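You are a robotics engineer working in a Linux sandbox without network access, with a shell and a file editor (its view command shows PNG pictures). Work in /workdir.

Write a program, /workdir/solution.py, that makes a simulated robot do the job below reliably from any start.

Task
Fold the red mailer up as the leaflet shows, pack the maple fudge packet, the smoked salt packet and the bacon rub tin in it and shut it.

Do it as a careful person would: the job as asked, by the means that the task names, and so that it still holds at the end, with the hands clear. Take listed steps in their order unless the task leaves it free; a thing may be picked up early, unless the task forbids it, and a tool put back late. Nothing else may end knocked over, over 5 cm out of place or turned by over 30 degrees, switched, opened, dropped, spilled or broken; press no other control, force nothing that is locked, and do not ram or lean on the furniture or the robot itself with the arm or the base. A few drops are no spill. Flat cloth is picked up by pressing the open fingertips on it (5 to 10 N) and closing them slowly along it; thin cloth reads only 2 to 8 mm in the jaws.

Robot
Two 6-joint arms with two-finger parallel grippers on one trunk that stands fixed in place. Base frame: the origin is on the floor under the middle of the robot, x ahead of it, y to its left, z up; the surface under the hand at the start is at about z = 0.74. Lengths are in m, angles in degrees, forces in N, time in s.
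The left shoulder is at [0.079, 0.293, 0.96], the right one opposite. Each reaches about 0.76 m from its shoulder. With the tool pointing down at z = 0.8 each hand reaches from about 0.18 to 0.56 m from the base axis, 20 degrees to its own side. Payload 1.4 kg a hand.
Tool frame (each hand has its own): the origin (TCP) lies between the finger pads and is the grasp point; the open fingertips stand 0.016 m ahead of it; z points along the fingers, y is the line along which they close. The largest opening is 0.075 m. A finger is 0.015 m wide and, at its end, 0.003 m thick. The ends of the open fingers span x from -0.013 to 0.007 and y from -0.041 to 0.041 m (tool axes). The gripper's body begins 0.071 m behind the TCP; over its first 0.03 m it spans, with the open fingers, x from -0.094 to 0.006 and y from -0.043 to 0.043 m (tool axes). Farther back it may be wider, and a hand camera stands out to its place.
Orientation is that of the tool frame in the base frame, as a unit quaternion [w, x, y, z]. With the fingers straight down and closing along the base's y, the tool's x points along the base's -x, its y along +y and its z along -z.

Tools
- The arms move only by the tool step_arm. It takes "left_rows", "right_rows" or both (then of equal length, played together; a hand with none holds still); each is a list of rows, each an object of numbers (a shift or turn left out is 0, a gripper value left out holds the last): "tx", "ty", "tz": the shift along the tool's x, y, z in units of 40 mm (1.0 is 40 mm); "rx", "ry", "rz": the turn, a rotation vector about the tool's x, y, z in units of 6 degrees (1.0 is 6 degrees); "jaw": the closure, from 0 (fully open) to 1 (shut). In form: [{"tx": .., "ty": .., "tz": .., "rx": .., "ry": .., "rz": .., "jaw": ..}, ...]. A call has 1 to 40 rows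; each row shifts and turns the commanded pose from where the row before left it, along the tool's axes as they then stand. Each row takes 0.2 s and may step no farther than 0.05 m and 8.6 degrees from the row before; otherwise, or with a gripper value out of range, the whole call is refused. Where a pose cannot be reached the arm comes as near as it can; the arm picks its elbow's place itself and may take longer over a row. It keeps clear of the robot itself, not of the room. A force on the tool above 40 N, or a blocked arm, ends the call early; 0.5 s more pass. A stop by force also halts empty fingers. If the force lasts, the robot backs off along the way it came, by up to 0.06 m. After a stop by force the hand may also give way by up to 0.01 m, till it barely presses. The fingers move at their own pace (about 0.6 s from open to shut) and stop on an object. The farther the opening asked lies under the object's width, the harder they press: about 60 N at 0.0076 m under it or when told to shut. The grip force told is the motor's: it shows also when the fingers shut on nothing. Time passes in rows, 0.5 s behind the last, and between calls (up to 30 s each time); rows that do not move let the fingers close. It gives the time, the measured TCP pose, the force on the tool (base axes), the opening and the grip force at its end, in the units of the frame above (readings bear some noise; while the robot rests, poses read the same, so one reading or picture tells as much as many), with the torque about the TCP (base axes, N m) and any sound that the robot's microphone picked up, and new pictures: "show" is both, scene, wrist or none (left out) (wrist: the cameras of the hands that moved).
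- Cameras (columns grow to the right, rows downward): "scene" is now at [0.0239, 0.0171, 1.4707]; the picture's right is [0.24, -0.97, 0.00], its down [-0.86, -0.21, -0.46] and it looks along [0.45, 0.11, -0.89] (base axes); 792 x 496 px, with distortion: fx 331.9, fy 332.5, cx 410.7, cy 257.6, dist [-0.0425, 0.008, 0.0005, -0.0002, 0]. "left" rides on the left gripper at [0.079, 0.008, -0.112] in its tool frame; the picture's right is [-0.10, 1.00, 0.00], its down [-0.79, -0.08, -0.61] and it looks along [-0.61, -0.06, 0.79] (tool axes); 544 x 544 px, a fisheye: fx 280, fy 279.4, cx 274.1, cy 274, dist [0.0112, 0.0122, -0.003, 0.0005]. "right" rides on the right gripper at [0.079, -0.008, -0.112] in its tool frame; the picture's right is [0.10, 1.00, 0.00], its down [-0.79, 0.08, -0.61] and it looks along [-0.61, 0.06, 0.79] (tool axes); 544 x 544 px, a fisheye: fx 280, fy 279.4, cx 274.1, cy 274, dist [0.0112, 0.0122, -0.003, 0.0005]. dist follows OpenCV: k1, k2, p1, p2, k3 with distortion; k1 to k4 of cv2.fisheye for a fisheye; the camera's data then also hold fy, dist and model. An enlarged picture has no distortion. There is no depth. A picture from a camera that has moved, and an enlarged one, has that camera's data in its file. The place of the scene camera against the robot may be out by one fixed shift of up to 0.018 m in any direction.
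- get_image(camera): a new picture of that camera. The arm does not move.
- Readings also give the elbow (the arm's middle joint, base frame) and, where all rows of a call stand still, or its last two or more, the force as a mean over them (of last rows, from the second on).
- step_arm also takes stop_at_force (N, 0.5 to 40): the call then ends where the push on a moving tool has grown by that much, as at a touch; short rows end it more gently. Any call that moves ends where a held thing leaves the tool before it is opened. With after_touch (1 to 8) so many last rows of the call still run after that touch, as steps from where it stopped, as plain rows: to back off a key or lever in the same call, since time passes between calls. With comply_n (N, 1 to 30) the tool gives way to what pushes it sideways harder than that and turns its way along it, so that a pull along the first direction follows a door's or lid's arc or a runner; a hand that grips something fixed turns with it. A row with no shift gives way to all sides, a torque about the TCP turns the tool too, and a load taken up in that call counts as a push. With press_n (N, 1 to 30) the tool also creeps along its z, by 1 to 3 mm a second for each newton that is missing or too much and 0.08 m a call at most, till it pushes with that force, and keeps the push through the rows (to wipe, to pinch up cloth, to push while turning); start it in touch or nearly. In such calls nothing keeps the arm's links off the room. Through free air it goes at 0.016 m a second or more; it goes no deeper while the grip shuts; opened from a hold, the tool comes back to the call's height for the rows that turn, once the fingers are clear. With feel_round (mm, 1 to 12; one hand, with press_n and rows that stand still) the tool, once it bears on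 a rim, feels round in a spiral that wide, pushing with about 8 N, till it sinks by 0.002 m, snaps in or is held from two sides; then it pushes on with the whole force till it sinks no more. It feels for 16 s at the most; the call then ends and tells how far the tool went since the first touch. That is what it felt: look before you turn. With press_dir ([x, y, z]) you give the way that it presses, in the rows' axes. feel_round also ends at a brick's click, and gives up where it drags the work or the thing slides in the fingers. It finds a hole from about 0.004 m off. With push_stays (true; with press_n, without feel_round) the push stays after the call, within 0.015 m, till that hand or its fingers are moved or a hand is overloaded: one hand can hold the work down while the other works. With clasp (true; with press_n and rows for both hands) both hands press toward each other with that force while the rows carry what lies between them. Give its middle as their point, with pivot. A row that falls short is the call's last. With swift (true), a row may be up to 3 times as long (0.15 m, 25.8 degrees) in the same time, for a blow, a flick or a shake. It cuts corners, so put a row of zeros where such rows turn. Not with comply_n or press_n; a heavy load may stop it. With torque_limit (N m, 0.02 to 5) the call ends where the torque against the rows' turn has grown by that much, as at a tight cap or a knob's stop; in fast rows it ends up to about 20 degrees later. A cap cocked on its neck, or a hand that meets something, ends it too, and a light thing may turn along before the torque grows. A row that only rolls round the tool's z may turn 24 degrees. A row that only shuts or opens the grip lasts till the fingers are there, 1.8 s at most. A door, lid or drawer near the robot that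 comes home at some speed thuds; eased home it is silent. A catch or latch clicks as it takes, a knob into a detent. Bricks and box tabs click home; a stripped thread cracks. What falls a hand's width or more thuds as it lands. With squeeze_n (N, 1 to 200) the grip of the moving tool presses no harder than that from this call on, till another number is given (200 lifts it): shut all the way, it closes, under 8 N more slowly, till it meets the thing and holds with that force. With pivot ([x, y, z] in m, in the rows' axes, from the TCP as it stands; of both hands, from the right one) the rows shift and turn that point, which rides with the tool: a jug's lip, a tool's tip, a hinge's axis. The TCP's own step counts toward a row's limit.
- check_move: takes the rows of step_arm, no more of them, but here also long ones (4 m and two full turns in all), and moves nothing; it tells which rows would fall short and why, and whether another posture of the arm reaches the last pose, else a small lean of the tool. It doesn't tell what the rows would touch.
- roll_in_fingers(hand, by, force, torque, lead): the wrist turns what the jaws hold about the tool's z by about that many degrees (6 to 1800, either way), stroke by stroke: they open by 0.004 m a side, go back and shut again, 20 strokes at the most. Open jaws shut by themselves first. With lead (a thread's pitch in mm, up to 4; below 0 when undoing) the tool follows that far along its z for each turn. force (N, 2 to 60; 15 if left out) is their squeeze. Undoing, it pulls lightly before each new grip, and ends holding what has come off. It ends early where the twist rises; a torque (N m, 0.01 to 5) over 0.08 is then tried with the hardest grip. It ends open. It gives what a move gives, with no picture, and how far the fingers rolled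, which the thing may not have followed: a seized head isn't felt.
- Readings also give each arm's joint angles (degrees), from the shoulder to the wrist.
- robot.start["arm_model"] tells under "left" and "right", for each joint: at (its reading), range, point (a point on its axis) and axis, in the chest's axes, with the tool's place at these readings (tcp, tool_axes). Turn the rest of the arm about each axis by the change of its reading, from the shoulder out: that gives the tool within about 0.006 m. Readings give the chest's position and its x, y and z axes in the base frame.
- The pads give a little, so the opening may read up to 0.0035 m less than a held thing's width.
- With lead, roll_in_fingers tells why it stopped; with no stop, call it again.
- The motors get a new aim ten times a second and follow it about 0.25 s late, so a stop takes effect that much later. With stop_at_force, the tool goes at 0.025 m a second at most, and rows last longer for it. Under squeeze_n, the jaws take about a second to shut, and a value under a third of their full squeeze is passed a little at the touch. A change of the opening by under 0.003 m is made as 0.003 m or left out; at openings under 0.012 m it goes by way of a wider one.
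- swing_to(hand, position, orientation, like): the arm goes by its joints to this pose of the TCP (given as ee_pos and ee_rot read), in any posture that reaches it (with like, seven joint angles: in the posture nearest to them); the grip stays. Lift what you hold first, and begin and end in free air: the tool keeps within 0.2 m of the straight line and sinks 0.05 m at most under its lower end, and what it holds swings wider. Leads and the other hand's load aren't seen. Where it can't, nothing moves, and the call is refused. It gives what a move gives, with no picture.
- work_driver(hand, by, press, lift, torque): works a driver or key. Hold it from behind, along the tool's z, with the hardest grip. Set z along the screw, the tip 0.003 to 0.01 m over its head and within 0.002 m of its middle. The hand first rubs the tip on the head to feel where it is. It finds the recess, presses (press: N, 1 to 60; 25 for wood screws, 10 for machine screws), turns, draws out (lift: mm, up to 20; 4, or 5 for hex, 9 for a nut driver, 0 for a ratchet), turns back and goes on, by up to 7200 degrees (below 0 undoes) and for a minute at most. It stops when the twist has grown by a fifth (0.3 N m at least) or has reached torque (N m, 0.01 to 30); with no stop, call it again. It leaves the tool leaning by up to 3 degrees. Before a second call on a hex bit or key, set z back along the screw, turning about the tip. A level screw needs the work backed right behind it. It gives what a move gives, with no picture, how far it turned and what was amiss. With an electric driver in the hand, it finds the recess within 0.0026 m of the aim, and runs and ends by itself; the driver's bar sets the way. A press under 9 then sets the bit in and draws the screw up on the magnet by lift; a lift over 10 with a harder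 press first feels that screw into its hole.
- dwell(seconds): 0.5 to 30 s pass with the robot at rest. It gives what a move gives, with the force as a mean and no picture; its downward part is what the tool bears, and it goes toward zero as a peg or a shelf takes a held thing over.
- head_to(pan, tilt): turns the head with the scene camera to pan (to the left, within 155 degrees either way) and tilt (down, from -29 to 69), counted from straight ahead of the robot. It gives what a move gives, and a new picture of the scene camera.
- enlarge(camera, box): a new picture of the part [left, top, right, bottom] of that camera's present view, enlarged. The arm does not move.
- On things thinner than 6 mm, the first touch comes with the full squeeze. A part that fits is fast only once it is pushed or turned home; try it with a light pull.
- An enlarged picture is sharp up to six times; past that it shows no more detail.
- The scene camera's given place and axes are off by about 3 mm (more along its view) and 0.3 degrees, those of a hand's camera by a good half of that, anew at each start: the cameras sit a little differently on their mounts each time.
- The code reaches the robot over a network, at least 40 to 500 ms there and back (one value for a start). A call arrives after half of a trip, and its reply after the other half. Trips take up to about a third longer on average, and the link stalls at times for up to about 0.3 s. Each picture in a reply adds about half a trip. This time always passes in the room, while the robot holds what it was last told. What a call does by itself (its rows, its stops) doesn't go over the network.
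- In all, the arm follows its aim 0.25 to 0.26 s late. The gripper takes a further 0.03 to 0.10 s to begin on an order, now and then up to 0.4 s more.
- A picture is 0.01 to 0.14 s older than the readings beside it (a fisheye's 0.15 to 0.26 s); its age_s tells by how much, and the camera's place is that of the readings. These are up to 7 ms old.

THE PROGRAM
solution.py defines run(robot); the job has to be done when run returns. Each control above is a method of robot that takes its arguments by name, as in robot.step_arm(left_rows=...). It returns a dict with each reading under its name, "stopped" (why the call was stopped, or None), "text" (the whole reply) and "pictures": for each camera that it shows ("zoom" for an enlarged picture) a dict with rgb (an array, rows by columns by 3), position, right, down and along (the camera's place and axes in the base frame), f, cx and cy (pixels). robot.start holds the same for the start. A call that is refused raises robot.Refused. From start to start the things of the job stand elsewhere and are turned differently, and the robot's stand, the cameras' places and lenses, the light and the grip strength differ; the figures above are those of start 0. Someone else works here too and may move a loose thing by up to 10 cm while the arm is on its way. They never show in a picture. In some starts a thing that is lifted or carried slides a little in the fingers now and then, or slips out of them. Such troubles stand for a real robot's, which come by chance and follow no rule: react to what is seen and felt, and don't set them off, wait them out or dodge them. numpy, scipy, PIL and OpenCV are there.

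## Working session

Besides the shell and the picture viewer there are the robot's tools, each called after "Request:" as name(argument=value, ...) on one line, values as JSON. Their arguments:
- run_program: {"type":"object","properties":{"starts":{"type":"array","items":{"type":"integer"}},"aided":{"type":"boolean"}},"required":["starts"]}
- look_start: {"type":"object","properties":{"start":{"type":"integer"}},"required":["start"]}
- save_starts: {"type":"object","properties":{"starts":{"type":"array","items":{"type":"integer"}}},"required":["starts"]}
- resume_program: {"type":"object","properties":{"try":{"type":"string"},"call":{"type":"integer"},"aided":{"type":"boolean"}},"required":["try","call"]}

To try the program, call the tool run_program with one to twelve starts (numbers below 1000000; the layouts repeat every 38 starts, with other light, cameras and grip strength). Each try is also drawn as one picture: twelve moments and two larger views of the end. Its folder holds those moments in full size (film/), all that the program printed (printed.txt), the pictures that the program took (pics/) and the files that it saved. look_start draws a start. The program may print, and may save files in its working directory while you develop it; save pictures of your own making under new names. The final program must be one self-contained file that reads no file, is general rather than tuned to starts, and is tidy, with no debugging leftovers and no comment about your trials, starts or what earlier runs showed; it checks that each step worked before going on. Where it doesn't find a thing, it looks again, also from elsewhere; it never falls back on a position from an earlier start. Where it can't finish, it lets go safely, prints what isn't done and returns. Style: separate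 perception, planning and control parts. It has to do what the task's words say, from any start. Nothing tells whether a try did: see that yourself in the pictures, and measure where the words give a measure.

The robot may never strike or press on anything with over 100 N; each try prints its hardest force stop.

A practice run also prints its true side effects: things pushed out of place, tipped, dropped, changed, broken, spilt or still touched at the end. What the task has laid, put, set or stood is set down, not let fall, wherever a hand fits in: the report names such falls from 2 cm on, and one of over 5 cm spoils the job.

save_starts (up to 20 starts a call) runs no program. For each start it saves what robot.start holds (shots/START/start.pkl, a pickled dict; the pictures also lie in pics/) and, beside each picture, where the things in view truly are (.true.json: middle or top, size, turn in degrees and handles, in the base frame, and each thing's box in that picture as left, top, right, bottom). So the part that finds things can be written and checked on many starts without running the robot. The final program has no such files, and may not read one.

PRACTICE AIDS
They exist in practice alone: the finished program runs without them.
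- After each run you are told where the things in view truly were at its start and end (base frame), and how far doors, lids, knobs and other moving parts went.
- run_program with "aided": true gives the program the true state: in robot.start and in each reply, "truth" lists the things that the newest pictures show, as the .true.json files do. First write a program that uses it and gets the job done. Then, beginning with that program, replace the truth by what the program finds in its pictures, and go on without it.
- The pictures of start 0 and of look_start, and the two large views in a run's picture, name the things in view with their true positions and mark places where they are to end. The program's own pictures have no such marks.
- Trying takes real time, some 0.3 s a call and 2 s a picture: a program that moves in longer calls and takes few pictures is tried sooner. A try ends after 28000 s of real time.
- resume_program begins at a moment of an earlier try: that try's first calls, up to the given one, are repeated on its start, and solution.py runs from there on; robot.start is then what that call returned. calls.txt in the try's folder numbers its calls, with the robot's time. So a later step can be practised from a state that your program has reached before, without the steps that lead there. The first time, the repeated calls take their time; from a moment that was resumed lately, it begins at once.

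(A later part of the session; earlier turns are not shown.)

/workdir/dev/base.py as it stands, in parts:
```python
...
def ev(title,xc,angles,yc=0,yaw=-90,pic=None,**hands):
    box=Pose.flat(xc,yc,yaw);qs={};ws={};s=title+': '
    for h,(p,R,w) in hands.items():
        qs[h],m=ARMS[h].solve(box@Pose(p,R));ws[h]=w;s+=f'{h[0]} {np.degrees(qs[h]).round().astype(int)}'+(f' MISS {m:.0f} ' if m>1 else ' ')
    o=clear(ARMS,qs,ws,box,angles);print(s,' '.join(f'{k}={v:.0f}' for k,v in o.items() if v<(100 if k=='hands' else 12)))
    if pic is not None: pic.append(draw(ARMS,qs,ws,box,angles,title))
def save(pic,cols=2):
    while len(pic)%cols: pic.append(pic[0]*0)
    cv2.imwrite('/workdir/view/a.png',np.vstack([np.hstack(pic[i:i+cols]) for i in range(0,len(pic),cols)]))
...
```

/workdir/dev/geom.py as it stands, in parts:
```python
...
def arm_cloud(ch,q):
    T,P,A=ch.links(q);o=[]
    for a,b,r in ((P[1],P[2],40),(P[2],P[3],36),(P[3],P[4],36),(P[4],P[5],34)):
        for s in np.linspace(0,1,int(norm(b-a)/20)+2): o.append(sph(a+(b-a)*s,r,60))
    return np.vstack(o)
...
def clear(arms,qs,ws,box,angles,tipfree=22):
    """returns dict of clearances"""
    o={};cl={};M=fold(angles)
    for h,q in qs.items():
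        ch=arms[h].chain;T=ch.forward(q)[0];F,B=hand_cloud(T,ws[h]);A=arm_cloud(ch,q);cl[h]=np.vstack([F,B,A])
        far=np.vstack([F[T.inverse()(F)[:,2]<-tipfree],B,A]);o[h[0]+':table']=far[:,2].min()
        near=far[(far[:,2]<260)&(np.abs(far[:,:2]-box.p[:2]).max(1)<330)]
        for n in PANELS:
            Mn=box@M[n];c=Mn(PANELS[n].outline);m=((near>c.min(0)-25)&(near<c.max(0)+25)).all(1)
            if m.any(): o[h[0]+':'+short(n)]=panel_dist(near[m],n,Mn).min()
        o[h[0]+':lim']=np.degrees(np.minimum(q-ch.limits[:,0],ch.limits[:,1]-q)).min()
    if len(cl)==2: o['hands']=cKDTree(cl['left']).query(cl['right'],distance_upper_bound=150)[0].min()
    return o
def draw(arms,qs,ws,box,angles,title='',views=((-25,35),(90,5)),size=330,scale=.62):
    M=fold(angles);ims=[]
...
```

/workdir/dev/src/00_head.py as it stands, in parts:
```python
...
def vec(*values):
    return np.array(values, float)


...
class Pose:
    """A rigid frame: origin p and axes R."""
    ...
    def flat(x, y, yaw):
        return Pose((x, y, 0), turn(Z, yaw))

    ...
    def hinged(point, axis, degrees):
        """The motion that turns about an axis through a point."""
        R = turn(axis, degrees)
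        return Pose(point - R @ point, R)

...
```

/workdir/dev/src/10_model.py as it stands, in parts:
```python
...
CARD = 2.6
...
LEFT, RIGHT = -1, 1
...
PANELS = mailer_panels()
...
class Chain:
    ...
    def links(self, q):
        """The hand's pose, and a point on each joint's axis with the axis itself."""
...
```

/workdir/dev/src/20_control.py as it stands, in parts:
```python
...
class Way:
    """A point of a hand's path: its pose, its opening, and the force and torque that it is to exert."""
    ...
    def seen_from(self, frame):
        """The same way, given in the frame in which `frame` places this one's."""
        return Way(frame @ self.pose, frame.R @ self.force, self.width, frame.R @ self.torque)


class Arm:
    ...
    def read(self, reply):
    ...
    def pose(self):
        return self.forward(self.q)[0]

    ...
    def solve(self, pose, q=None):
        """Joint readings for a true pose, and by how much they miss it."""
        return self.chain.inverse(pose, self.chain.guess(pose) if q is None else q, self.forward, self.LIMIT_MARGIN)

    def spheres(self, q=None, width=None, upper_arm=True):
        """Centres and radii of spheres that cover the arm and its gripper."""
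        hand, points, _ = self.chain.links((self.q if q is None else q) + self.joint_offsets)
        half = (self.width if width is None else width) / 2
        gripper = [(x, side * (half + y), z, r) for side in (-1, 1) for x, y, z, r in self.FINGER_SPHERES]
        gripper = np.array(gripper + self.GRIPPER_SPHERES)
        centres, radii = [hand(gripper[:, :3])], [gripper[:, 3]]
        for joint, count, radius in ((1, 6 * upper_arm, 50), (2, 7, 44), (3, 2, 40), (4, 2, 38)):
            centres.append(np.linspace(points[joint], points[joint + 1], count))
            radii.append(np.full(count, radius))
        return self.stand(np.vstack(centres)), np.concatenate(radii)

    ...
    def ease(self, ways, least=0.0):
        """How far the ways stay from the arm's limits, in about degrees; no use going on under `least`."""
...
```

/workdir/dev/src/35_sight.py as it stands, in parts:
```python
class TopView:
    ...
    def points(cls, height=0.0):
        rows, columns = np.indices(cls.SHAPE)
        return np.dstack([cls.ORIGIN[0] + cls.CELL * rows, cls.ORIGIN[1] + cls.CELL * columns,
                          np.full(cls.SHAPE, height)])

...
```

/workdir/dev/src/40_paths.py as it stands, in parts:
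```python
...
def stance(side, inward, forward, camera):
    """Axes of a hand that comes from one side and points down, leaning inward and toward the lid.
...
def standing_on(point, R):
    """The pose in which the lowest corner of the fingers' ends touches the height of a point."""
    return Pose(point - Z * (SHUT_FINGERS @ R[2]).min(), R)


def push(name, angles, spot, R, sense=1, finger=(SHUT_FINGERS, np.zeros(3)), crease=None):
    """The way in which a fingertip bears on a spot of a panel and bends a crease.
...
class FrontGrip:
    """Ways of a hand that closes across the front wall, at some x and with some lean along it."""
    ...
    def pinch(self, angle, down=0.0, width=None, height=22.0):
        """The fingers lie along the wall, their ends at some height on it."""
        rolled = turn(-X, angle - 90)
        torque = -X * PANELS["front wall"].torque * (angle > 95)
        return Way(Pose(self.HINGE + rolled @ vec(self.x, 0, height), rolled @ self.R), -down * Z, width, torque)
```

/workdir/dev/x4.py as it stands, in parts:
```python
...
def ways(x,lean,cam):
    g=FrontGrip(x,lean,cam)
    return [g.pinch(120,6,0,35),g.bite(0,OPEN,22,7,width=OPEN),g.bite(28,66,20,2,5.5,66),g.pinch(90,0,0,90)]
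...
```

Request:
run_program(starts=[17,35], aided=true)

```text
start 17: the program ran to its end; ended at 70 s after 31 calls; force stops 0; side effects: gift box front is still touched; picture: runs/030_start17/film.png
truly, at the start (base frame, m): red mailer middle [0.456, 0.002, 0.741], turned -93.0 degrees; maple fudge packet middle [0.568, 0.217, 0.749], turned 133.0 degrees; red mailer inside top [0.46, 0.002, 0.743], turned -93.0 degrees; smoked salt packet middle [0.448, 0.338, 0.749], turned -59.0 degrees; bacon rub tin middle [0.681, -0.278, 0.749], turned 152.0 degrees; red mailer right front ear middle [0.364, -0.114, 0.741], turned to -0.0 degrees (shut 90.0, open 0.0); red mailer left front ear middle [0.375, 0.126, 0.741], turned to -0.0 degrees (shut 90.0, open 0.0); red mailer left inner wall middle [0.465, 0.201, 0.741], turned to 0.0 degrees (shut 90.0, open 0.0); red mailer left wall top middle [0.464, 0.167, 0.741], turned to 0.0 degrees (shut 90.0, open 0.0); red mailer front wall middle [0.369, 0.006, 0.741], turned to 0.0 degrees (shut 90.0, open 0.0); red mailer right outer wall middle [0.45, -0.128, 0.741], turned to -0.0 degrees (shut 90.0, open 0.0); red mailer right wall top middle [0.449, -0.163, 0.741], turned to 0.0 degrees (shut 90.0, open 0.0); red mailer left outer wall middle [0.462, 0.132, 0.741], turned to -0.0 degrees (shut 90.0, open 0.0); red mailer right inner wall middle [0.447, -0.197, 0.741], turned to 0.0 degrees (shut 90.0, open 0.0); red mailer right back ear middle [0.537, -0.122, 0.741], turned to 0.0 degrees (shut 90.0, open 0.0); red mailer left back ear middle [0.548, 0.118, 0.741], turned to 0.0 degrees (shut 90.0, open 0.0)
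truly, at the end (base frame, m): red mailer middle [0.448, 0.003, 0.814], turned -93.0 degrees; maple fudge packet middle [0.568, 0.217, 0.749], turned 133.0 degrees; red mailer inside top [0.452, 0.003, 0.814], turned -93.0 degrees; smoked salt packet middle [0.448, 0.338, 0.749], turned -59.0 degrees; bacon rub tin middle [0.681, -0.278, 0.749], turned 152.0 degrees; red mailer right front ear middle [0.379, -0.116, 0.853], turned to 0.1 degrees (shut 90.0, open 0.0); red mailer front wall middle [0.384, 0.004, 0.859], turned to 56.5 degrees (shut 90.0, open 0.0); red mailer right outer wall middle [0.442, -0.127, 0.809], turned to 0.6 degrees (shut 90.0, open 0.0); red mailer right wall top middle [0.44, -0.162, 0.808], turned to -0.1 degrees (shut 90.0, open 0.0); red mailer right inner wall middle [0.439, -0.196, 0.806], turned to -0.1 degrees (shut 90.0, open 0.0); red mailer right back ear middle [0.526, -0.12, 0.786], turned to 0.7 degrees (shut 90.0, open 0.0); red mailer back wall middle [0.533, 0.0, 0.79], turned to 1.1 degrees (shut 90.0, open 0.0); red mailer left front ear middle [0.39, 0.124, 0.863], turned to -0.0 degrees (shut 90.0, open 0.0); red mailer left outer wall middle [0.454, 0.133, 0.819], turned to 0.2 degrees (shut 90.0, open 0.0); red mailer right lid wing middle [0.612, -0.113, 0.765], turned to 0.7 degrees (shut 90.0, open 0.0); red mailer left back ear middle [0.537, 0.12, 0.796], turned to 0.2 degrees (shut 90.0, open 0.0)
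truly, parts that move: red mailer right front ear turns from 90 (shut) to 0 (open) degrees: -0 at the start, -0 to 0.1 on the way, 0.1 at the end; red mailer left front ear turns from 90 (shut) to 0 (open) degrees: -0 at the start, -0 to -0 on the way, -0 at the end; red mailer left inner wall turns from 90 (shut) to 0 (open) degrees: 0 at the start, 0 to 0 on the way, 0 at the end; red mailer left wall top turns from 90 (shut) to 0 (open) degrees: 0 at the start, 0 to 0 on the way, -0 at the end; red mailer front wall turns from 90 (shut) to 0 (open) degrees: 0 at the start, 0 to 118.4 on the way, 56.5 at the end; red mailer right outer wall turns from 90 (shut) to 0 (open) degrees: -0 at the start, -0 to 0.6 on the way, 0.6 at the end; red mailer right wall top turns from 90 (shut) to 0 (open) degrees: 0 at the start, -0.1 to 0 on the way, -0.1 at the end; red mailer left outer wall turns from 90 (shut) to 0 (open) degrees: -0 at the start, -0 to 0.2 on the way, 0.2 at the end

start 35: the program ran to its end; ended at 69 s after 31 calls; force stops 0; side effects: gift box front is still touched; picture: runs/030_start35/film.png
truly, at the start (base frame, m): red mailer middle [0.419, -0.194, 0.741], turned -1.0 degrees; maple fudge packet middle [0.411, 0.318, 0.749], turned 11.0 degrees; red mailer inside top [0.419, -0.19, 0.743], turned -1.0 degrees; smoked salt packet middle [0.363, 0.155, 0.749], turned -20.0 degrees; bacon rub tin middle [0.334, -0.456, 0.749], turned 98.0 degrees; red mailer left front ear middle [0.297, -0.279, 0.741], turned to -0.0 degrees (shut 90.0, open 0.0); red mailer left outer wall middle [0.289, -0.192, 0.741], turned to -0.0 degrees (shut 90.0, open 0.0); red mailer left wall top middle [0.254, -0.192, 0.741], turned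 to -0.0 degrees (shut 90.0, open 0.0); red mailer left inner wall middle [0.22, -0.191, 0.741], turned to -0.0 degrees (shut 90.0, open 0.0); red mailer front wall middle [0.417, -0.282, 0.741], turned to 0.0 degrees (shut 90.0, open 0.0); red mailer left back ear middle [0.3, -0.106, 0.741], turned to 0.0 degrees (shut 90.0, open 0.0); red mailer left lid wing middle [0.311, -0.018, 0.741], turned to 0.0 degrees (shut 90.0, open 0.0); red mailer back wall middle [0.42, -0.106, 0.741], turned to -0.0 degrees (shut 90.0, open 0.0); red mailer tuck flap middle [0.423, 0.063, 0.741], turned to -0.0 degrees (shut 90.0, open 0.0); red mailer lid middle [0.421, -0.02, 0.741], turned to -0.0 degrees (shut 90.0, open 0.0); red mailer right front ear middle [0.537, -0.283, 0.741], turned to -0.0 degrees (shut 90.0, open 0.0)
truly, at the end (base frame, m): red mailer middle [0.428, -0.194, 0.804], turned -1.0 degrees; maple fudge packet middle [0.411, 0.318, 0.749], turned 11.0 degrees; red mailer inside top [0.428, -0.19, 0.805], turned -1.0 degrees; smoked salt packet middle [0.363, 0.155, 0.749], turned -20.0 degrees; bacon rub tin middle [0.334, -0.456, 0.749], turned 98.0 degrees; red mailer front wall middle [0.424, -0.258, 0.848], turned to 58.6 degrees (shut 90.0, open 0.0); red mailer right front ear middle [0.544, -0.261, 0.852], turned to 0.0 degrees (shut 90.0, open 0.0); red mailer left front ear middle [0.305, -0.255, 0.842], turned to 0.0 degrees (shut 90.0, open 0.0); red mailer right outer wall middle [0.558, -0.197, 0.81], turned to 0.1 degrees (shut 90.0, open 0.0); red mailer back wall middle [0.43, -0.109, 0.784], turned to 1.2 degrees (shut 90.0, open 0.0); red mailer left outer wall middle [0.298, -0.191, 0.799], turned to 0.2 degrees (shut 90.0, open 0.0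); red mailer right wall top middle [0.592, -0.198, 0.811], turned to -0.1 degrees (shut 90.0, open 0.0); red mailer right back ear middle [0.55, -0.113, 0.789], turned to 0.2 degrees (shut 90.0, open 0.0); red mailer left wall top middle [0.263, -0.191, 0.798], turned to -0.1 degrees (shut 90.0, open 0.0); red mailer right inner wall middle [0.627, -0.199, 0.813], turned to -0.0 degrees (shut 90.0, open 0.0); red mailer left back ear middle [0.311, -0.107, 0.779], turned to 0.6 degrees (shut 90.0, open 0.0)
truly, parts that move: red mailer left front ear turns from 90 (shut) to 0 (open) degrees: -0 at the start, -0 to -0 on the way, 0 at the end; red mailer left outer wall turns from 90 (shut) to 0 (open) degrees: -0 at the start, -0 to 0.3 on the way, 0.2 at the end; red mailer left wall top turns from 90 (shut) to 0 (open) degrees: -0 at the start, -0.1 to -0 on the way, -0.1 at the end; red mailer left inner wall turns from 90 (shut) to 0 (open) degrees: -0 at the start, -0 to -0 on the way, -0 at the end; red mailer front wall turns from 90 (shut) to 0 (open) degrees: 0 at the start, 0 to 118.4 on the way, 58.6 at the end; red mailer left back ear turns from 90 (shut) to 0 (open) degrees: 0 at the start, 0 to 0.6 on the way, 0.6 at the end; red mailer left lid wing turns from 90 (shut) to 0 (open) degrees: 0 at the start, 0 to 0 on the way, 0 at the end; red mailer back wall turns from 90 (shut) to 0 (open) degrees: -0 at the start, -0 to 2 on the way, 1.2 at the end
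```

```bash
cd /workdir; tail -n 40 runs/030*/log.txt | cut -c1-200
```

```text
==> runs/030_start17/log.txt <==
10.970744605453731 (1, 70, 30, 1)
=== checkpoint s_near call 6
[8 13s] look 0.1:  | true [456, 2, 741] -93.0 0 est [474.   0.] -92.9  rerr[-0. -3. -3.]
[10 18s] squeezed:  | true [456, 2, 742] -93.0 0 est [474.   0.] -92.9  rerr[ 5. -1. -4.]
    w 64.4 joints [-1.5  6.2  1.7 -0.   6.4 -0.8] F [-13.7  -1.4  28.4] rot [-0.8 -1.3 -0.7]
[11 20s] up: fw=29 | true [457, 2, 741] -93.0 0 est [474.   0.] -92.9  rerr[ 3. -1. -1.]
    w 59.2 joints [-1.1  5.6  0.6 -8.6  6.8 -2.2] F [-9.  0. 20.] rot [-0.8 -0.8 -0.7]
[15 26s] look 8.6: fw=8 | true [457, 2, 742] -93.0 0 est [474.   1.] -93.0 
[17 31s] squeezed: fw=8 | true [457, 2, 742] -93.0 0 est [474.   1.] -93.0  rerr[ 8.  2. -2.]
    w 66.5 joints [-1.4  6.7  1.6 -0.1  6.8 -0.8] F [-8.9 -0.6 26.6] rot [-0.1 -1.9 -1.1]
[18 34s] up: fw=38 | true [458, 1, 741] -94.0 0 est [474.   1.] -93.0  rerr[ 6. -1. -1.]
    w 58.1 joints [-1.   5.6  0.7 -9.2  6.2 -1.9] F [-7.1 -1.2 20. ] rot [-0.7 -1.5 -0.5]
[19 38s] climbed: fw=53 | true [462, 2, 741] -94.0 0 est [474.   1.] -93.0  rerr[ 4.  5. -1.]
    w 22.4 joints [ 0.4  3.1  0.3 -2.4  3.6 -0.6] F [-8.8 -3.   9.5] rot [ 1.5 -0.7 -0.1]
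[24 47s] look 26.0: fw=26 | true [463, 1, 742] -93.0 0 est [479.   0.] -93.2  rerr[ 4.  0. -2.]
[26 52s] squeezed: fw=33 | true [463, 1, 742] -93.0 0 est [479.   0.] -93.2  rerr[ 7.  3. -2.]
    w 52.8 joints [-1.6  6.6  1.8 -0.4  5.8 -0.6] F [-9.5 -0.4 25. ] rot [ 0.4 -2.  -0.7]
[27 55s] up: fw=62 | true [463, 1, 741] -94.0 0 est [479.   0.] -93.2  rerr[ 5.  4. -2.]
    w 51.4 joints [-1.   5.7  0.6 -8.4  6.  -2.7] F [-10.2  -0.5  19.6] rot [ 0.3 -1.4 -0.9]
[28 59s] climbed: fw=118 | true [463, 0, 741] -93.0 0 est [479.   0.] -93.2  rerr[  7. -10. -28.]
    w 2.4 joints [-1.2  2.7 -0.4 -3.3  4.3 -1.2] F [-13.6   0.3   8.4] rot [-1.4 -3.2  1.5]
[30 68s] back: fw=67 bw=2 | true [446, -1, 761] -93.0 6 est [479.   0.] -93.2  rerr[ 6. -4. -5.]
    w 2.4 joints [ 0.5 -1.5  0.5 -1.9  0.6  0.6] F [ 6.4  1.5 -2.4] rot [-1.3 -1.  -0.6]
[31 70s] lifted: fw=56 bw=1 | true [448, 3, 814] -93.0 16 est [479.   0.] -93.2  rerr[ 4. -0. -2.]
    w 2.4 joints [ 0.5 -1.3 -1.   0.3  0.5  0.8] F [ 0.7 -1.5 -5. ] rot [-0.4 -0.6 -0.5]
=== checkpoint s_bite call 31
[31 70s] end: fw=56 bw=1 | true [448, 3, 814] -93.0 16 est [479.   0.] -93.2  rerr[ 4. -0. -2.]

==> runs/030_start35/log.txt <==
29.965312467422827 (1, 30, 15, -1)
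=== checkpoint s_near call 6
[8 12s] look -0.0:  | true [419, -194, 741] -1.0 0 est [ 420. -191.] -0.4 
[10 17s] squeezed:  | true [419, -195, 741] -1.0 0 est [ 420. -191.] -0.4  rerr[-9.  2. -6.]
    w 72.1 joints [ 2.1  6.9  3.3  2.4 -2.   1.7] F [ 2.3 -8.2 26.3] rot [0.3 1.4 0.4]
[11 20s] up: fw=31 | true [419, -194, 741] -1.0 0 est [ 420. -191.] -0.4  rerr[-6.  3. -5.]
    w 66.0 joints [ 1.5  5.3  1.3 -1.1 -5.8  2.4] F [-5.7 -6.9 19.2] rot [ 1.   1.4 -0.3]
[15 26s] look 9.7: fw=10 | true [419, -192, 742] -1.0 0 est [ 419. -190.] -0.2 
[17 30s] squeezed: fw=10 | true [419, -194, 741] -1.0 0 est [ 419. -190.] -0.2  rerr[-8.  1. -7.]
    w 70.0 joints [ 2.3  6.7  3.4  2.6 -2.1  1.9] F [-1.9 -8.1 26.8] rot [0.4 1.3 0.4]
[18 33s] up: fw=36 | true [418, -190, 741] -1.0 0 est [ 419. -190.] -0.2  rerr[-6.  0. -5.]
    w 58.1 joints [ 1.6  4.8  1.8 -1.7 -6.5  2.2] F [-1.3 -6.1 16.4] rot [ 0.3  1.6 -0.6]
[19 37s] climbed: fw=50 | true [418, -188, 741] -1.0 0 est [ 419. -190.] -0.2  rerr[-5.  3. -7.]
    w 22.4 joints [ 0.4  1.9  0.3  1.4 -2.2  1.3] F [-0.5 -1.6  6.9] rot [ 1.8  0.6 -0.5]
[24 46s] look 26.0: fw=25 | true [418, -186, 742] 0.0 0 est [ 419. -184.] 0.1  rerr[-2.  1. -2.]
[26 51s] squeezed: fw=25 | true [418, -186, 741] 0.0 0 est [ 419. -184.] 0.1  rerr[-6.  1. -6.]
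    w 60.2 joints [ 2.3  6.6  3.4  2.3 -1.5  1.4] F [-1.9 -9.1 24.6] rot [ 0.6  1.4 -0.2]
[27 54s] up: fw=54 | true [418, -185, 741] 0.0 0 est [ 419. -184.] 0.1  rerr[-6.  1. -6.]
    w 53.7 joints [ 1.6  5.2  1.  -1.1 -6.6  2.3] F [-4.5 -6.8 18.3] rot [ 0.7  1.2 -0.5]
[28 58s] climbed: fw=118 | true [413, -186, 741] 0.0 0 est [ 419. -184.] 0.1  rerr[-16.  -7. -25.]
    w 2.0 joints [ 0.9  2.1 -0.6  0.5 -2.6  1.5] F [-5.3 -6.9  5.4] rot [ 0.1  3.5 -1.2]
[30 67s] back: fw=68 bw=2 | true [429, -193, 756] -2.0 5 est [ 419. -184.] 0.1  rerr[-1. -2. -2.]
    w 2.0 joints [-0.3  1.   0.8 -0.9 -1.2 -0.7] F [1.5 0.9 2.9] rot [-0.3  0.2 -0.2]
[31 69s] lifted: fw=59 bw=1 | true [428, -194, 804] -1.0 14 est [ 419. -184.] 0.1  rerr[-1. -1. -3.]
    w 2.0 joints [-0.3 -1.8 -1.   0.8 -1.1 -0.3] F [-0.3  1.5 -5.3] rot [-0.3  0.2  0.3]
=== checkpoint s_bite call 31
[31 69s] end: fw=59 bw=1 | true [428, -194, 804] -1.0 14 est [ 419. -184.] 0.1  rerr[-1. -1. -3.]
```

```bash
cd /workdir/dev
cat > f2.py <<'E'
exec(open('base.py').read()); exec(open('src/40_paths.py').read())
import itertools
for xc in (335,370,400):
  for yc,dyaw in ((0,0),(0,-15),(-40,0),(40,0)):
    box=Pose.flat(xc,yc,-90+dyaw); res=[]
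    for x,lean in itertools.product((-60,-30,0,30,60),(15,25,35,45)):
        g=FrontGrip(x,lean,1); res.append((round(ARMS['right'].ease([w.seen_from(box) for w in (g.pinch(90,0,0,25),g.pinch(146,5,0,25))],-50)),x,lean))
    print(xc,yc,dyaw,sorted(res)[::-1][:5])
pic=[]
for lean in (35,45):
  g=FrontGrip(30,lean,1); w=g.pinch(146,5,0,28); ev('ob',370,{'front wall':146},pic=pic,right=(w.pose.p,w.pose.R,3))
save(pic,1)
E
OMP_NUM_THREADS=1 python3 f2.py
```

```text
335 0 0 [(14, -60, 45), (12, -30, 45), (9, -30, 35), (9, -60, 35), (8, 0, 35)]
335 0 -15 [(21, 0, 25), (20, -30, 25), (18, 30, 25), (17, -30, 35), (17, -60, 35)]
335 -40 0 [(10, -60, 45), (9, -60, 35), (8, -30, 35), (7, 0, 35), (6, -30, 45)]
335 40 0 [(14, 0, 45), (14, -30, 45), (13, -60, 45), (9, 30, 45), (9, 30, 35)]
370 0 0 [(15, -30, 45), (14, -60, 45), (12, 0, 45), (9, 30, 45), (5, 60, 45)]
370 0 -15 [(18, 0, 35), (18, -30, 35), (17, -60, 35), (14, 30, 35), (14, -30, 45)]
370 -40 0 [(15, -60, 45), (11, -30, 45), (8, 0, 45), (4, 30, 45), (1, 60, 45)]
370 40 0 [(15, 0, 45), (14, 30, 45), (14, -30, 45), (11, -60, 45), (10, 60, 45)]
400 0 0 [(0, 0, 45), (0, -30, 45), (-15, 30, 45), (-59, 60, 45), (-83, -60, 45)]
400 0 -15 [(19, 30, 35), (18, 0, 35), (14, 60, 35), (14, -30, 35), (14, -60, 45)]
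400 -40 0 [(0, -30, 45), (0, -60, 45), (-28, 0, 45), (-75, 30, 45), (-132, 60, 45)]
400 40 0 [(0, 30, 45), (0, 0, 45), (-2, 60, 45), (-2, -30, 45), (-154, -60, 45)]
ob: r [ 25  75  54  86  36 -63] MISS 4  r:fw=-1 r:lim=2
ob: r [ 23  72  64  78  28 -63]  r:table=12 r:bottom=11 r:fw=0 r:row=11 r:riw=9 r:lim=10
```

```bash
cd /workdir/dev
cat > f2.py <<'E'
exec(open('base.py').read()); exec(open('src/40_paths.py').read())
a=ARMS['right']; T,P,A=a.chain.links(a.q); print(T.p,'\n',P,'\n',np.round(A*10)/10)
E
python3 f2.py; python3 - <<'E'
import cv2,numpy as np
a=cv2.imread('/workdir/runs/027_start34/film/07_20s.png'); b=cv2.imread('/workdir/runs/027_start34/film/00_0s.png'); print(a.shape)
f=lambda im:cv2.resize(im[int(.05*im.shape[0]):int(.75*im.shape[0]),int(.25*im.shape[1]):int(.8*im.shape[1])],None,fx=1.5,fy=1.5)
cv2.imwrite('/workdir/view/a.png',np.hstack([f(a),f(b)]))
E
```

```text
[ 305.9 -131.   236.9] 
 [[  60.2 -300.1  179.2]
 [  77.5 -290.1  220.1]
 [ 132.8 -258.3  476.3]
 [ 350.9 -132.7  492.9]
 [ 385.2 -113.   419. ]
 [ 350.8 -132.3  383.6]] 
 [[ 0.   0.   1. ]
 [-0.5  0.9  0. ]
 [-0.5  0.9 -0. ]
 [-0.5  0.9 -0. ]
 [-0.9 -0.5 -0. ]
 [-0.   0.  -1. ]]
(400, 640, 3)
```

View /workdir/view/a.png

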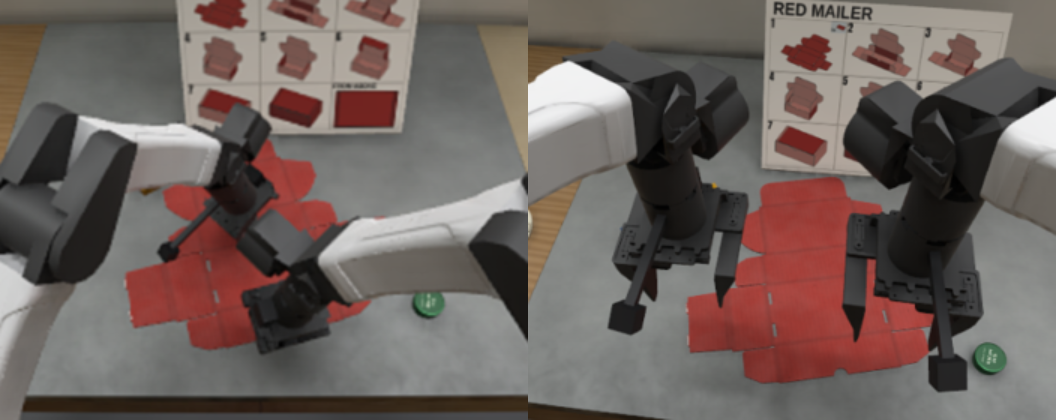

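```bash
cd /workdir/dev; python3 - <<'E'
p='geom.py'; s=open(p).read()
s=s.replace("for a,b,r in ((P[1],P[2],40),","for a,b,r in ((P[4],P[4]+30*A[4]*np.sign((P[4]-P[5])@A[4]),36),(P[1],P[2],40),")
s=s.replace("if len(cl)==2: o['hands']=cKDTree(cl['left']).query(cl['right'],distance_upper_bound=150)[0].min()","""if len(cl)==2:
        d=lambda a,b:cKDTree(a).query(b,distance_upper_bound=150)[0].min()
        o['hands']=d(cl['left'],cl['right']); o['arms']=d(al['left'],al['right'])-55""").replace("o={};cl={};","o={};cl={};al={};").replace("cl[h]=np.vstack([F,B,A])","cl[h]=np.vstack([F,B,A]);al[h]=A")
open(p,'w').write(s)
p='src/20_control.py'; s=open(p).read()
s=s.replace("hand, points, _ = self.chain.links((self.q if q","hand, points, axes = self.chain.links((self.q if q")
s=s.replace("centres, radii = [hand(gripper[:, :3])], [gripper[:, 3]]","motor = points[4] + 30 * axes[4] * np.sign((points[4] - points[5]) @ axes[4])\n        centres, radii = [hand(gripper[:, :3]), motor], [gripper[:, 3], [38]]")
open(p,'w').write(s)
s=open('base.py').read()
s+='''
exec(open('/workdir/dev/src/40_paths.py').read())
def E2(title,angles,xcs=(335,400),pic=None,yc=0,dyaw=0,tilt=None,lim=14,**ways):
    """ways: left=Way,right=Way in the box frame"""
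    s=title+':'
    for xc in xcs:
        box=Pose.flat(xc,yc,-90+dyaw);qs={};ws={};s+=f'  [{xc}]'
        for h,w in ways.items():
            w=w.seen_from(box);qs[h]=ARMS[h].solve(w.pose)[0];ws[h]=w.width or 0;w.width=ws[h];s+=f' {h[0]}{ARMS[h].ease([w],-99):.0f}'
        b=box if tilt is None else box@tilt
        o=clear(ARMS,qs,ws,b,angles,tipfree=12);s+=' '+' '.join(f'{k}={v:.0f}' for k,v in o.items() if v<(40 if k in('hands','arms') else lim) and 'lim' not in k)
    print(s)
    if pic is not None: pic.append(draw(ARMS,qs,ws,b,angles,title))
'''
open('base.py','w').write(s)
E
cat > f2.py <<'E'
exec(open('base.py').read())
pic=[]; g=FrontGrip(-32,30,-1); hb=PANELS['back wall'].hinge
for al,fw in ((0,90),(32,146)):
    T=Pose.hinged(hb,-X,al); w=g.pinch(fw+0,0,2,22); w=Way(T@w.pose,width=2)
    hold=Way(standing_on(vec(62,74,CARD),stance(RIGHT,28,0,0)),-18*Z,0)
    E2(f'ob{al}',{'front wall':fw,'back wall':al},pic=pic if al else None,tilt=T,left=w,right=hold)
H=Way(Pose(vec(-32,-26,CARD+4),g.R),-16*Z,75,(-16*37,0,0))
for th,st in ((15,(54,0,-90)),(30,(58,-5,-90)),(60,(58,-20,-90)),(100,(58,-25,-90))):
    A={'front wall':87,'back wall':th}
    w=push('right lid wing',A,(114,186),stance(RIGHT,*st),crease='back wall'); print(w.pose.p,w.force)
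    E2(f'p1 {th}',A,pic=pic if th in(15,100) else None,left=H,right=w)
H=Way(standing_on(vec(-195,25,CARD),stance(LEFT,30,0,-20)),-14*Z,0)
for th,st in ((55,(58,-20,-90)),(100,(58,-25,-90)),(125,(45,-15,-90)),(146,(35,0,-90))):
    A={'front wall':87,'back wall':th}
    w=push('right lid wing',A,(104,186),stance(RIGHT,*st),crease='back wall')
    E2(f'p2 {th}',A,pic=pic if th in(146,) else None,left=H,right=w)
save(pic)
E
OMP_NUM_THREADS=1 python3 f2.py
```

```text
ob0:  [335] l14 r30 l:fw=-0 r:bw=12  [400] l28 r30 l:fw=-0 r:bw=12
ob32:  [335] l-1308 r30 l:bottom=6 l:fw=-1 l:lfe=2 r:bw=12  [400] l-1692 r30 l:bottom=4 l:fw=-1 l:lfe=-1 r:bw=12
[114.  191.3  -1.3] [ 0.  -0.7  2.6]
p1 15:  [335] l19 r16 l:bottom=12 l:fw=2 r:table=2 r:rlw=-0  [400] l29 r-517 l:bottom=12 l:fw=2 r:table=3 r:rlw=-1
[114.  183.6  40.2] [ 0.  -1.3  2.3]
p1 30:  [335] l19 r14 l:bottom=12 l:fw=2 r:rlw=1  [400] l29 r-622 l:bottom=12 l:fw=2 r:rlw=-1
[114.  131.1 107.8] [ 0.  -2.3  1.3]
p1 60:  [335] l19 r12 l:bottom=12 l:fw=2 r:rlw=0  [400] l29 r-297 l:bottom=12 l:fw=2
[114.   41.9 130.2] [ 0.  -2.6 -0.5]
p1 100:  [335] l19 r23 l:bottom=12 l:fw=2 l:bw=11 l:lid=-1 l:tf=-1 l:llw=9 r:rlw=4  [400] l29 r8 l:bottom=12 l:fw=2 l:bw=11 l:lid=-1 l:tf=-1 l:llw=9 r:rlw=4
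p2 55:  [335] l21 r12 l:liw=12 r:rlw=0  [400] l30 r-487 l:liw=12 r:rlw=-1
p2 100:  [335] l21 r22 l:liw=12 l:llw=13 r:rlw=4  [400] l30 r10 l:liw=12 l:llw=13 r:rlw=4
p2 125:  [335] l21 r30 l:liw=12 r:rlw=7  [400] l30 r30 l:liw=12 r:rlw=7
p2 146:  [335] l21 r13 l:liw=12 r:rlw=9  [400] l30 r30 l:liw=12 r:rlw=9
```

View /workdir/view/a.png

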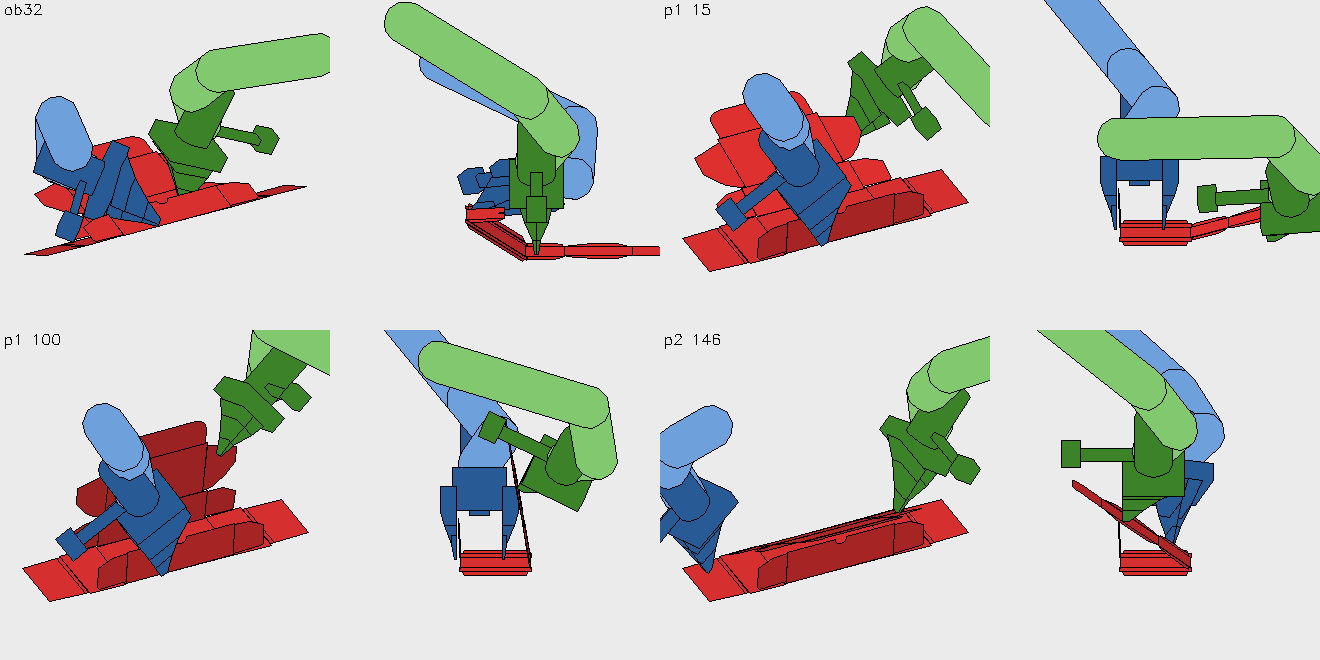

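```bash
cd /workdir/dev; cat > f2.py <<'E'
exec(open('base.py').read())
import functools
E3=functools.partial(E2,dyaw=-22,xcs=(335,410))
pic=[]; g=FrontGrip(32,32,1); hb=PANELS['back wall'].hinge
E3('ob',{'front wall':146},right=g.pinch(146,6,2,24))
for al,fw in ((0,88),(32,80)):
    T=Pose.hinged(hb,-X,al); w=g.pinch(fw+0,0,2,24); w=Way(T@w.pose,width=2)
    hold=Way(standing_on(vec(-66,74,CARD),stance(LEFT,30,0,0)),-18*Z,0)
    E3(f'set{al}',{'front wall':fw,'back wall':al},pic=pic if al else None,tilt=T,right=w,left=hold)
H=Way(standing_on(vec(-60,12,CARD),stance(LEFT,32,24,0)),-16*Z,0)
for th,st in ((13,(54,0,-90)),(30,(58,-5,-90)),(60,(58,-20,-90)),(104,(58,-25,-90))):
    A={'front wall':87,'back wall':th}
    w=push('right lid wing',A,(118,186),stance(RIGHT,*st),crease='back wall'); print(w.pose.p,w.force)
    E3(f'p1 {th}',A,pic=pic if th in(13,104) else None,left=H,right=w)
H=Way(standing_on(vec(-200,20,CARD),stance(LEFT,30,0,-20)),-14*Z,0)
for th,st in ((55,(55,-15,-90)),(100,(50,-25,-90)),(125,(45,-15,-90)),(146,(35,-5,-90))):
    A={'front wall':87,'back wall':th}
    w=push('right lid wing',A,(104,186),stance(RIGHT,*st),crease='back wall')
    E3(f'p2 {th}',A,left=H,right=w)
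    w=push('lid',A,(60,180),stance(RIGHT,*st),crease='back wall')
    E3(f'p2 lid {th}',A,pic=pic if th in(146,) else None,left=H,right=w)
save(pic)
E
OMP_NUM_THREADS=1 python3 f2.py
```

```text
ob:  [335] r19 r:bottom=12 r:fw=-0  [410] r19 r:bottom=12 r:fw=-0
set0:  [335] r9 l30 r:fw=-0 l:bw=12  [410] r23 l14 r:fw=-0 l:bw=12
set32:  [335] r26 l30 r:fw=-0 l:bw=12 arms=31  [410] r30 l14 r:fw=-0 l:bw=12 arms=33
[118.  189.8  -0.2] [ 0.  -0.6  2.6]
p1 13:  [335] l14 r29 l:table=13 l:bottom=11 l:fw=-0 l:lfe=-1 r:table=3 r:rlw=-0  [410] l23 r30 l:table=13 l:bottom=11 l:fw=-0 l:lfe=-1 r:table=3 r:rlw=-0
[118.  181.5  43.7] [ 0.  -1.3  2.3]
p1 30:  [335] l14 r24 l:table=13 l:bottom=11 l:fw=-0 l:lfe=-1 r:rlw=-0  [410] l23 r25 l:table=13 l:bottom=11 l:fw=-0 l:lfe=-1 r:rlw=-0
[118.  130.9 107.9] [ 0.  -2.3  1.3]
p1 60:  [335] l14 r22 l:table=13 l:bottom=11 l:fw=-0 l:lfe=-1 r:rlw=0  [410] l23 r22 l:table=13 l:bottom=11 l:fw=-0 l:lfe=-1 r:rlw=0
[118.   32.8 128.9] [ 0.  -2.6 -0.6]
p1 104:  [335] l14 r11 l:table=13 l:bottom=11 l:fw=-0 l:lid=-1 l:tf=-1 l:lfe=-1 l:llw=8 r:rlw=4  [410] l23 r22 l:table=13 l:bottom=11 l:fw=-0 l:lid=-1 l:tf=-1 l:lfe=-1 l:llw=8 r:rlw=4
p2 55:  [335] l30 r26 l:liw=12 r:rlw=0  [410] l19 r26 l:liw=12 r:rlw=0
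p2 lid 55:  [335] l30 r27 l:liw=12 r:lid=-0 r:tf=12 r:rlw=-1  [410] l19 r27 l:liw=12 r:lid=-0 r:tf=12 r:rlw=-1
p2 100:  [335] l30 r21 l:liw=12 r:rlw=5  [410] l19 r28 l:liw=12 r:rlw=5
p2 lid 100:  [335] l30 r24 l:liw=12 r:lid=5 r:rlw=9  [410] l19 r29 l:liw=12 r:lid=5 r:rlw=9
p2 125:  [335] l30 r3 l:liw=12 r:rlw=7  [410] l19 r22 l:liw=12 r:rlw=7
p2 lid 125:  [335] l30 r9 l:liw=12 r:lid=7 r:rlw=13  [410] l19 r28 l:liw=12 r:lid=7 r:rlw=13
p2 146:  [335] l30 r-4 l:liw=12 r:rlw=9  [410] l19 r13 l:liw=12 r:rlw=9
p2 lid 146:  [335] l30 r4 l:liw=12 r:lid=9  [410] l19 r21 l:liw=12 r:lid=9
```

```bash
cd /workdir/dev; cat >> base.py <<'E'
import itertools
def S2(title,options,cases,hand,xcs=(335,410),dyaw=0,touch=(),top=5,yc=0):
    """cases(*option) -> list of (angles, Way, other Way or None); maximise the least margin"""
    res=[];oth='left' if hand=='right' else 'right'
    for opt in itertools.product(*options):
        worst=(99,'');cut=res[top-1][0] if len(res)>=top else -99
        for xc in xcs:
            box=Pose.flat(xc,yc,-90+dyaw)
            for i,(A,w,o) in enumerate(cases(*opt)):
                w=w.seen_from(box);w.width=w.width or 0;worst=min(worst,(ARMS[hand].ease([w],-99),f'{i}ease'))
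                if worst[0]<cut: break
                qs={hand:ARMS[hand].solve(w.pose)[0]};ws={hand:w.width}
                if o: qs[oth]=ARMS[oth].solve(box@o.pose)[0];ws[oth]=o.width or 0
                for k,v in clear(ARMS,qs,ws,box,A,tipfree=16).items():
                    if k=='hands': v=(v-8)*.8
                    elif k=='arms': v=v*.8+5
                    elif k[0]!=hand[0] or 'lim' in k: continue
                    elif k[2:] in touch: v=v*4+20
                    worst=min(worst,(v,f'{i}{k}'))
                if worst[0]<cut: break
            if worst[0]<cut: break
        res.append((worst[0],opt,worst[1]));res.sort(key=lambda t:-t[0])
    print(title,' | '.join(f'{s} {v:.0f} {k}' for v,s,k in res[:top]),flush=True)
E
cat > f2.py <<'E'
exec(open('base.py').read())
def hold(x,y,i,f,c): return Way(standing_on(vec(x,y,CARD),stance(LEFT,i,f,c)),-16*Z,0)
S2('holder',[(-80,-50),(0,10,20),(20,35,45),(0,10,20),(0,-30,-60,-90)],lambda *o:[({'front wall':88,'back wall':102},hold(*o),None)],'left',dyaw=-22,touch=('bottom','table','low'))
def pu(th,x,y,i,f,c): A={'front wall':87,'back wall':th}; return A,push('lid',A,(x,y),stance(RIGHT,i,f,c),crease='back wall'),Way(standing_on(vec(-200,20,CARD),stance(LEFT,30,0,-20)),-14*Z,0)
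S2('p2 146',[(60,),(160,180),(15,30,45),(-30,-15,0),(-90,-45,0)],lambda *o:[pu(146,*o),pu(125,*o)],'right',dyaw=-22,touch=('lid',))
S2('p2 55',[(70,),(170,),(30,45,55),(-45,-30,-15),(-90,-45,0)],lambda *o:[pu(60,*o)],'right',dyaw=-22,touch=('lid',))
E
OMP_NUM_THREADS=1 python3 f2.py
```

```text
holder (-80, 0, 35, 20, 0) 4 0l:lfe | (-80, 0, 45, 20, 0) 2 0l:lfe | (-50, 0, 35, 20, 0) -0 0l:tf | (-80, 10, 35, 20, 0) -1 0l:lid | (-50, 0, 45, 20, 0) -1 0l:lfe
p2 146 (60, 180, 15, -15, -90) 21 1r:rlw | (60, 160, 15, -15, -90) 21 1r:rlw | (60, 180, 15, -15, -45) 21 1r:rlw | (60, 160, 15, -15, -45) 21 1r:rlw | (60, 180, 15, -15, 0) 19 1r:rlw
p2 55 (70, 170, 55, -45, -90) 3 0r:rlw | (70, 170, 55, -15, 0) 2 0r:tf | (70, 170, 55, -30, 0) 1 0r:tf | (70, 170, 45, -30, -90) 0 0r:rlw | (70, 170, 55, -30, -90) 0 0r:rlw
```

```bash
cd /workdir/dev; cat > f2.py <<'E'
exec(open('base.py').read())
def hold(x,y,i,f,c): return Way(standing_on(vec(x,y,CARD),stance(LEFT,i,f,c)),-17*Z,0)
S2('holder',[(-45,),(-10,0,10),(15,25,35),(5,15,25),(20,0,-30,-60)],lambda *o:[({'front wall':88,'back wall':92},hold(*o),None)],'left',dyaw=-22,touch=('bottom','table','low'))
HH=Way(standing_on(vec(-200,15,CARD),stance(LEFT,22,0,-10)),-20*Z,0)
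S2('holder2',[(-195,-205),(0,25),(15,25,35),(0,15),(0,-30,-60,-90)],lambda *o:[({'front wall':88,'back wall':t},Way(hold(*o).pose,-22*Z,0),None) for t in (100,125,146)],'left',dyaw=-22,touch=('liw','table'))
def pu(th,n,y,x,i,f,c): A={'front wall':87,'back wall':th}; return A,push(n,A,(x,y),stance(RIGHT,i,f,c),crease='back wall'),HH
S2('p2 55',[(10,40),(15,30,45),(-30,-15,0),(-90,-45,0)],lambda *o:[pu(52,'tuck flap',262,*o),pu(85,'tuck flap',262,*o)],'right',dyaw=-22,touch=('tf',))
S2('p2 100',[(10,40),(15,30,45),(-30,-15,0),(-90,-45,0)],lambda *o:[pu(100,'lid',206,*o),pu(120,'lid',172,*o),pu(146,'lid',156,*o)],'right',dyaw=-22,touch=('lid','tf'))
E
OMP_NUM_THREADS=1 python3 f2.py
```

```text
holder (-45, 0, 15, 25, -30) 5 0l:fw | (-45, -10, 15, 15, 0) 4 0l:tf | (-45, 0, 25, 25, -30) 4 0l:tf | (-45, 0, 15, 15, 20) 4 0l:fw | (-45, 0, 35, 25, -30) 4 0l:fw
holder2 (-195, 0, 15, 15, -90) 30 0ease | (-205, 0, 15, 15, -90) 30 0ease | (-195, 25, 15, 15, -90) 29 0ease | (-205, 25, 15, 15, -90) 28 0ease | (-205, 25, 25, 15, -60) 28 0ease
p2 55 (40, 45, 0, 0) 17 0r:tf | (40, 45, 0, -90) 16 0ease | (10, 45, 0, 0) 15 0ease | (40, 45, 0, -45) 15 0ease | (10, 45, 0, -90) 12 0ease
p2 100 (10, 30, -15, -90) 26 2ease | (10, 45, -30, -45) 25 0ease | (40, 30, -15, -45) 24 2ease | (10, 15, 0, -90) 23 0ease | (40, 30, -15, 0) 23 2ease
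```

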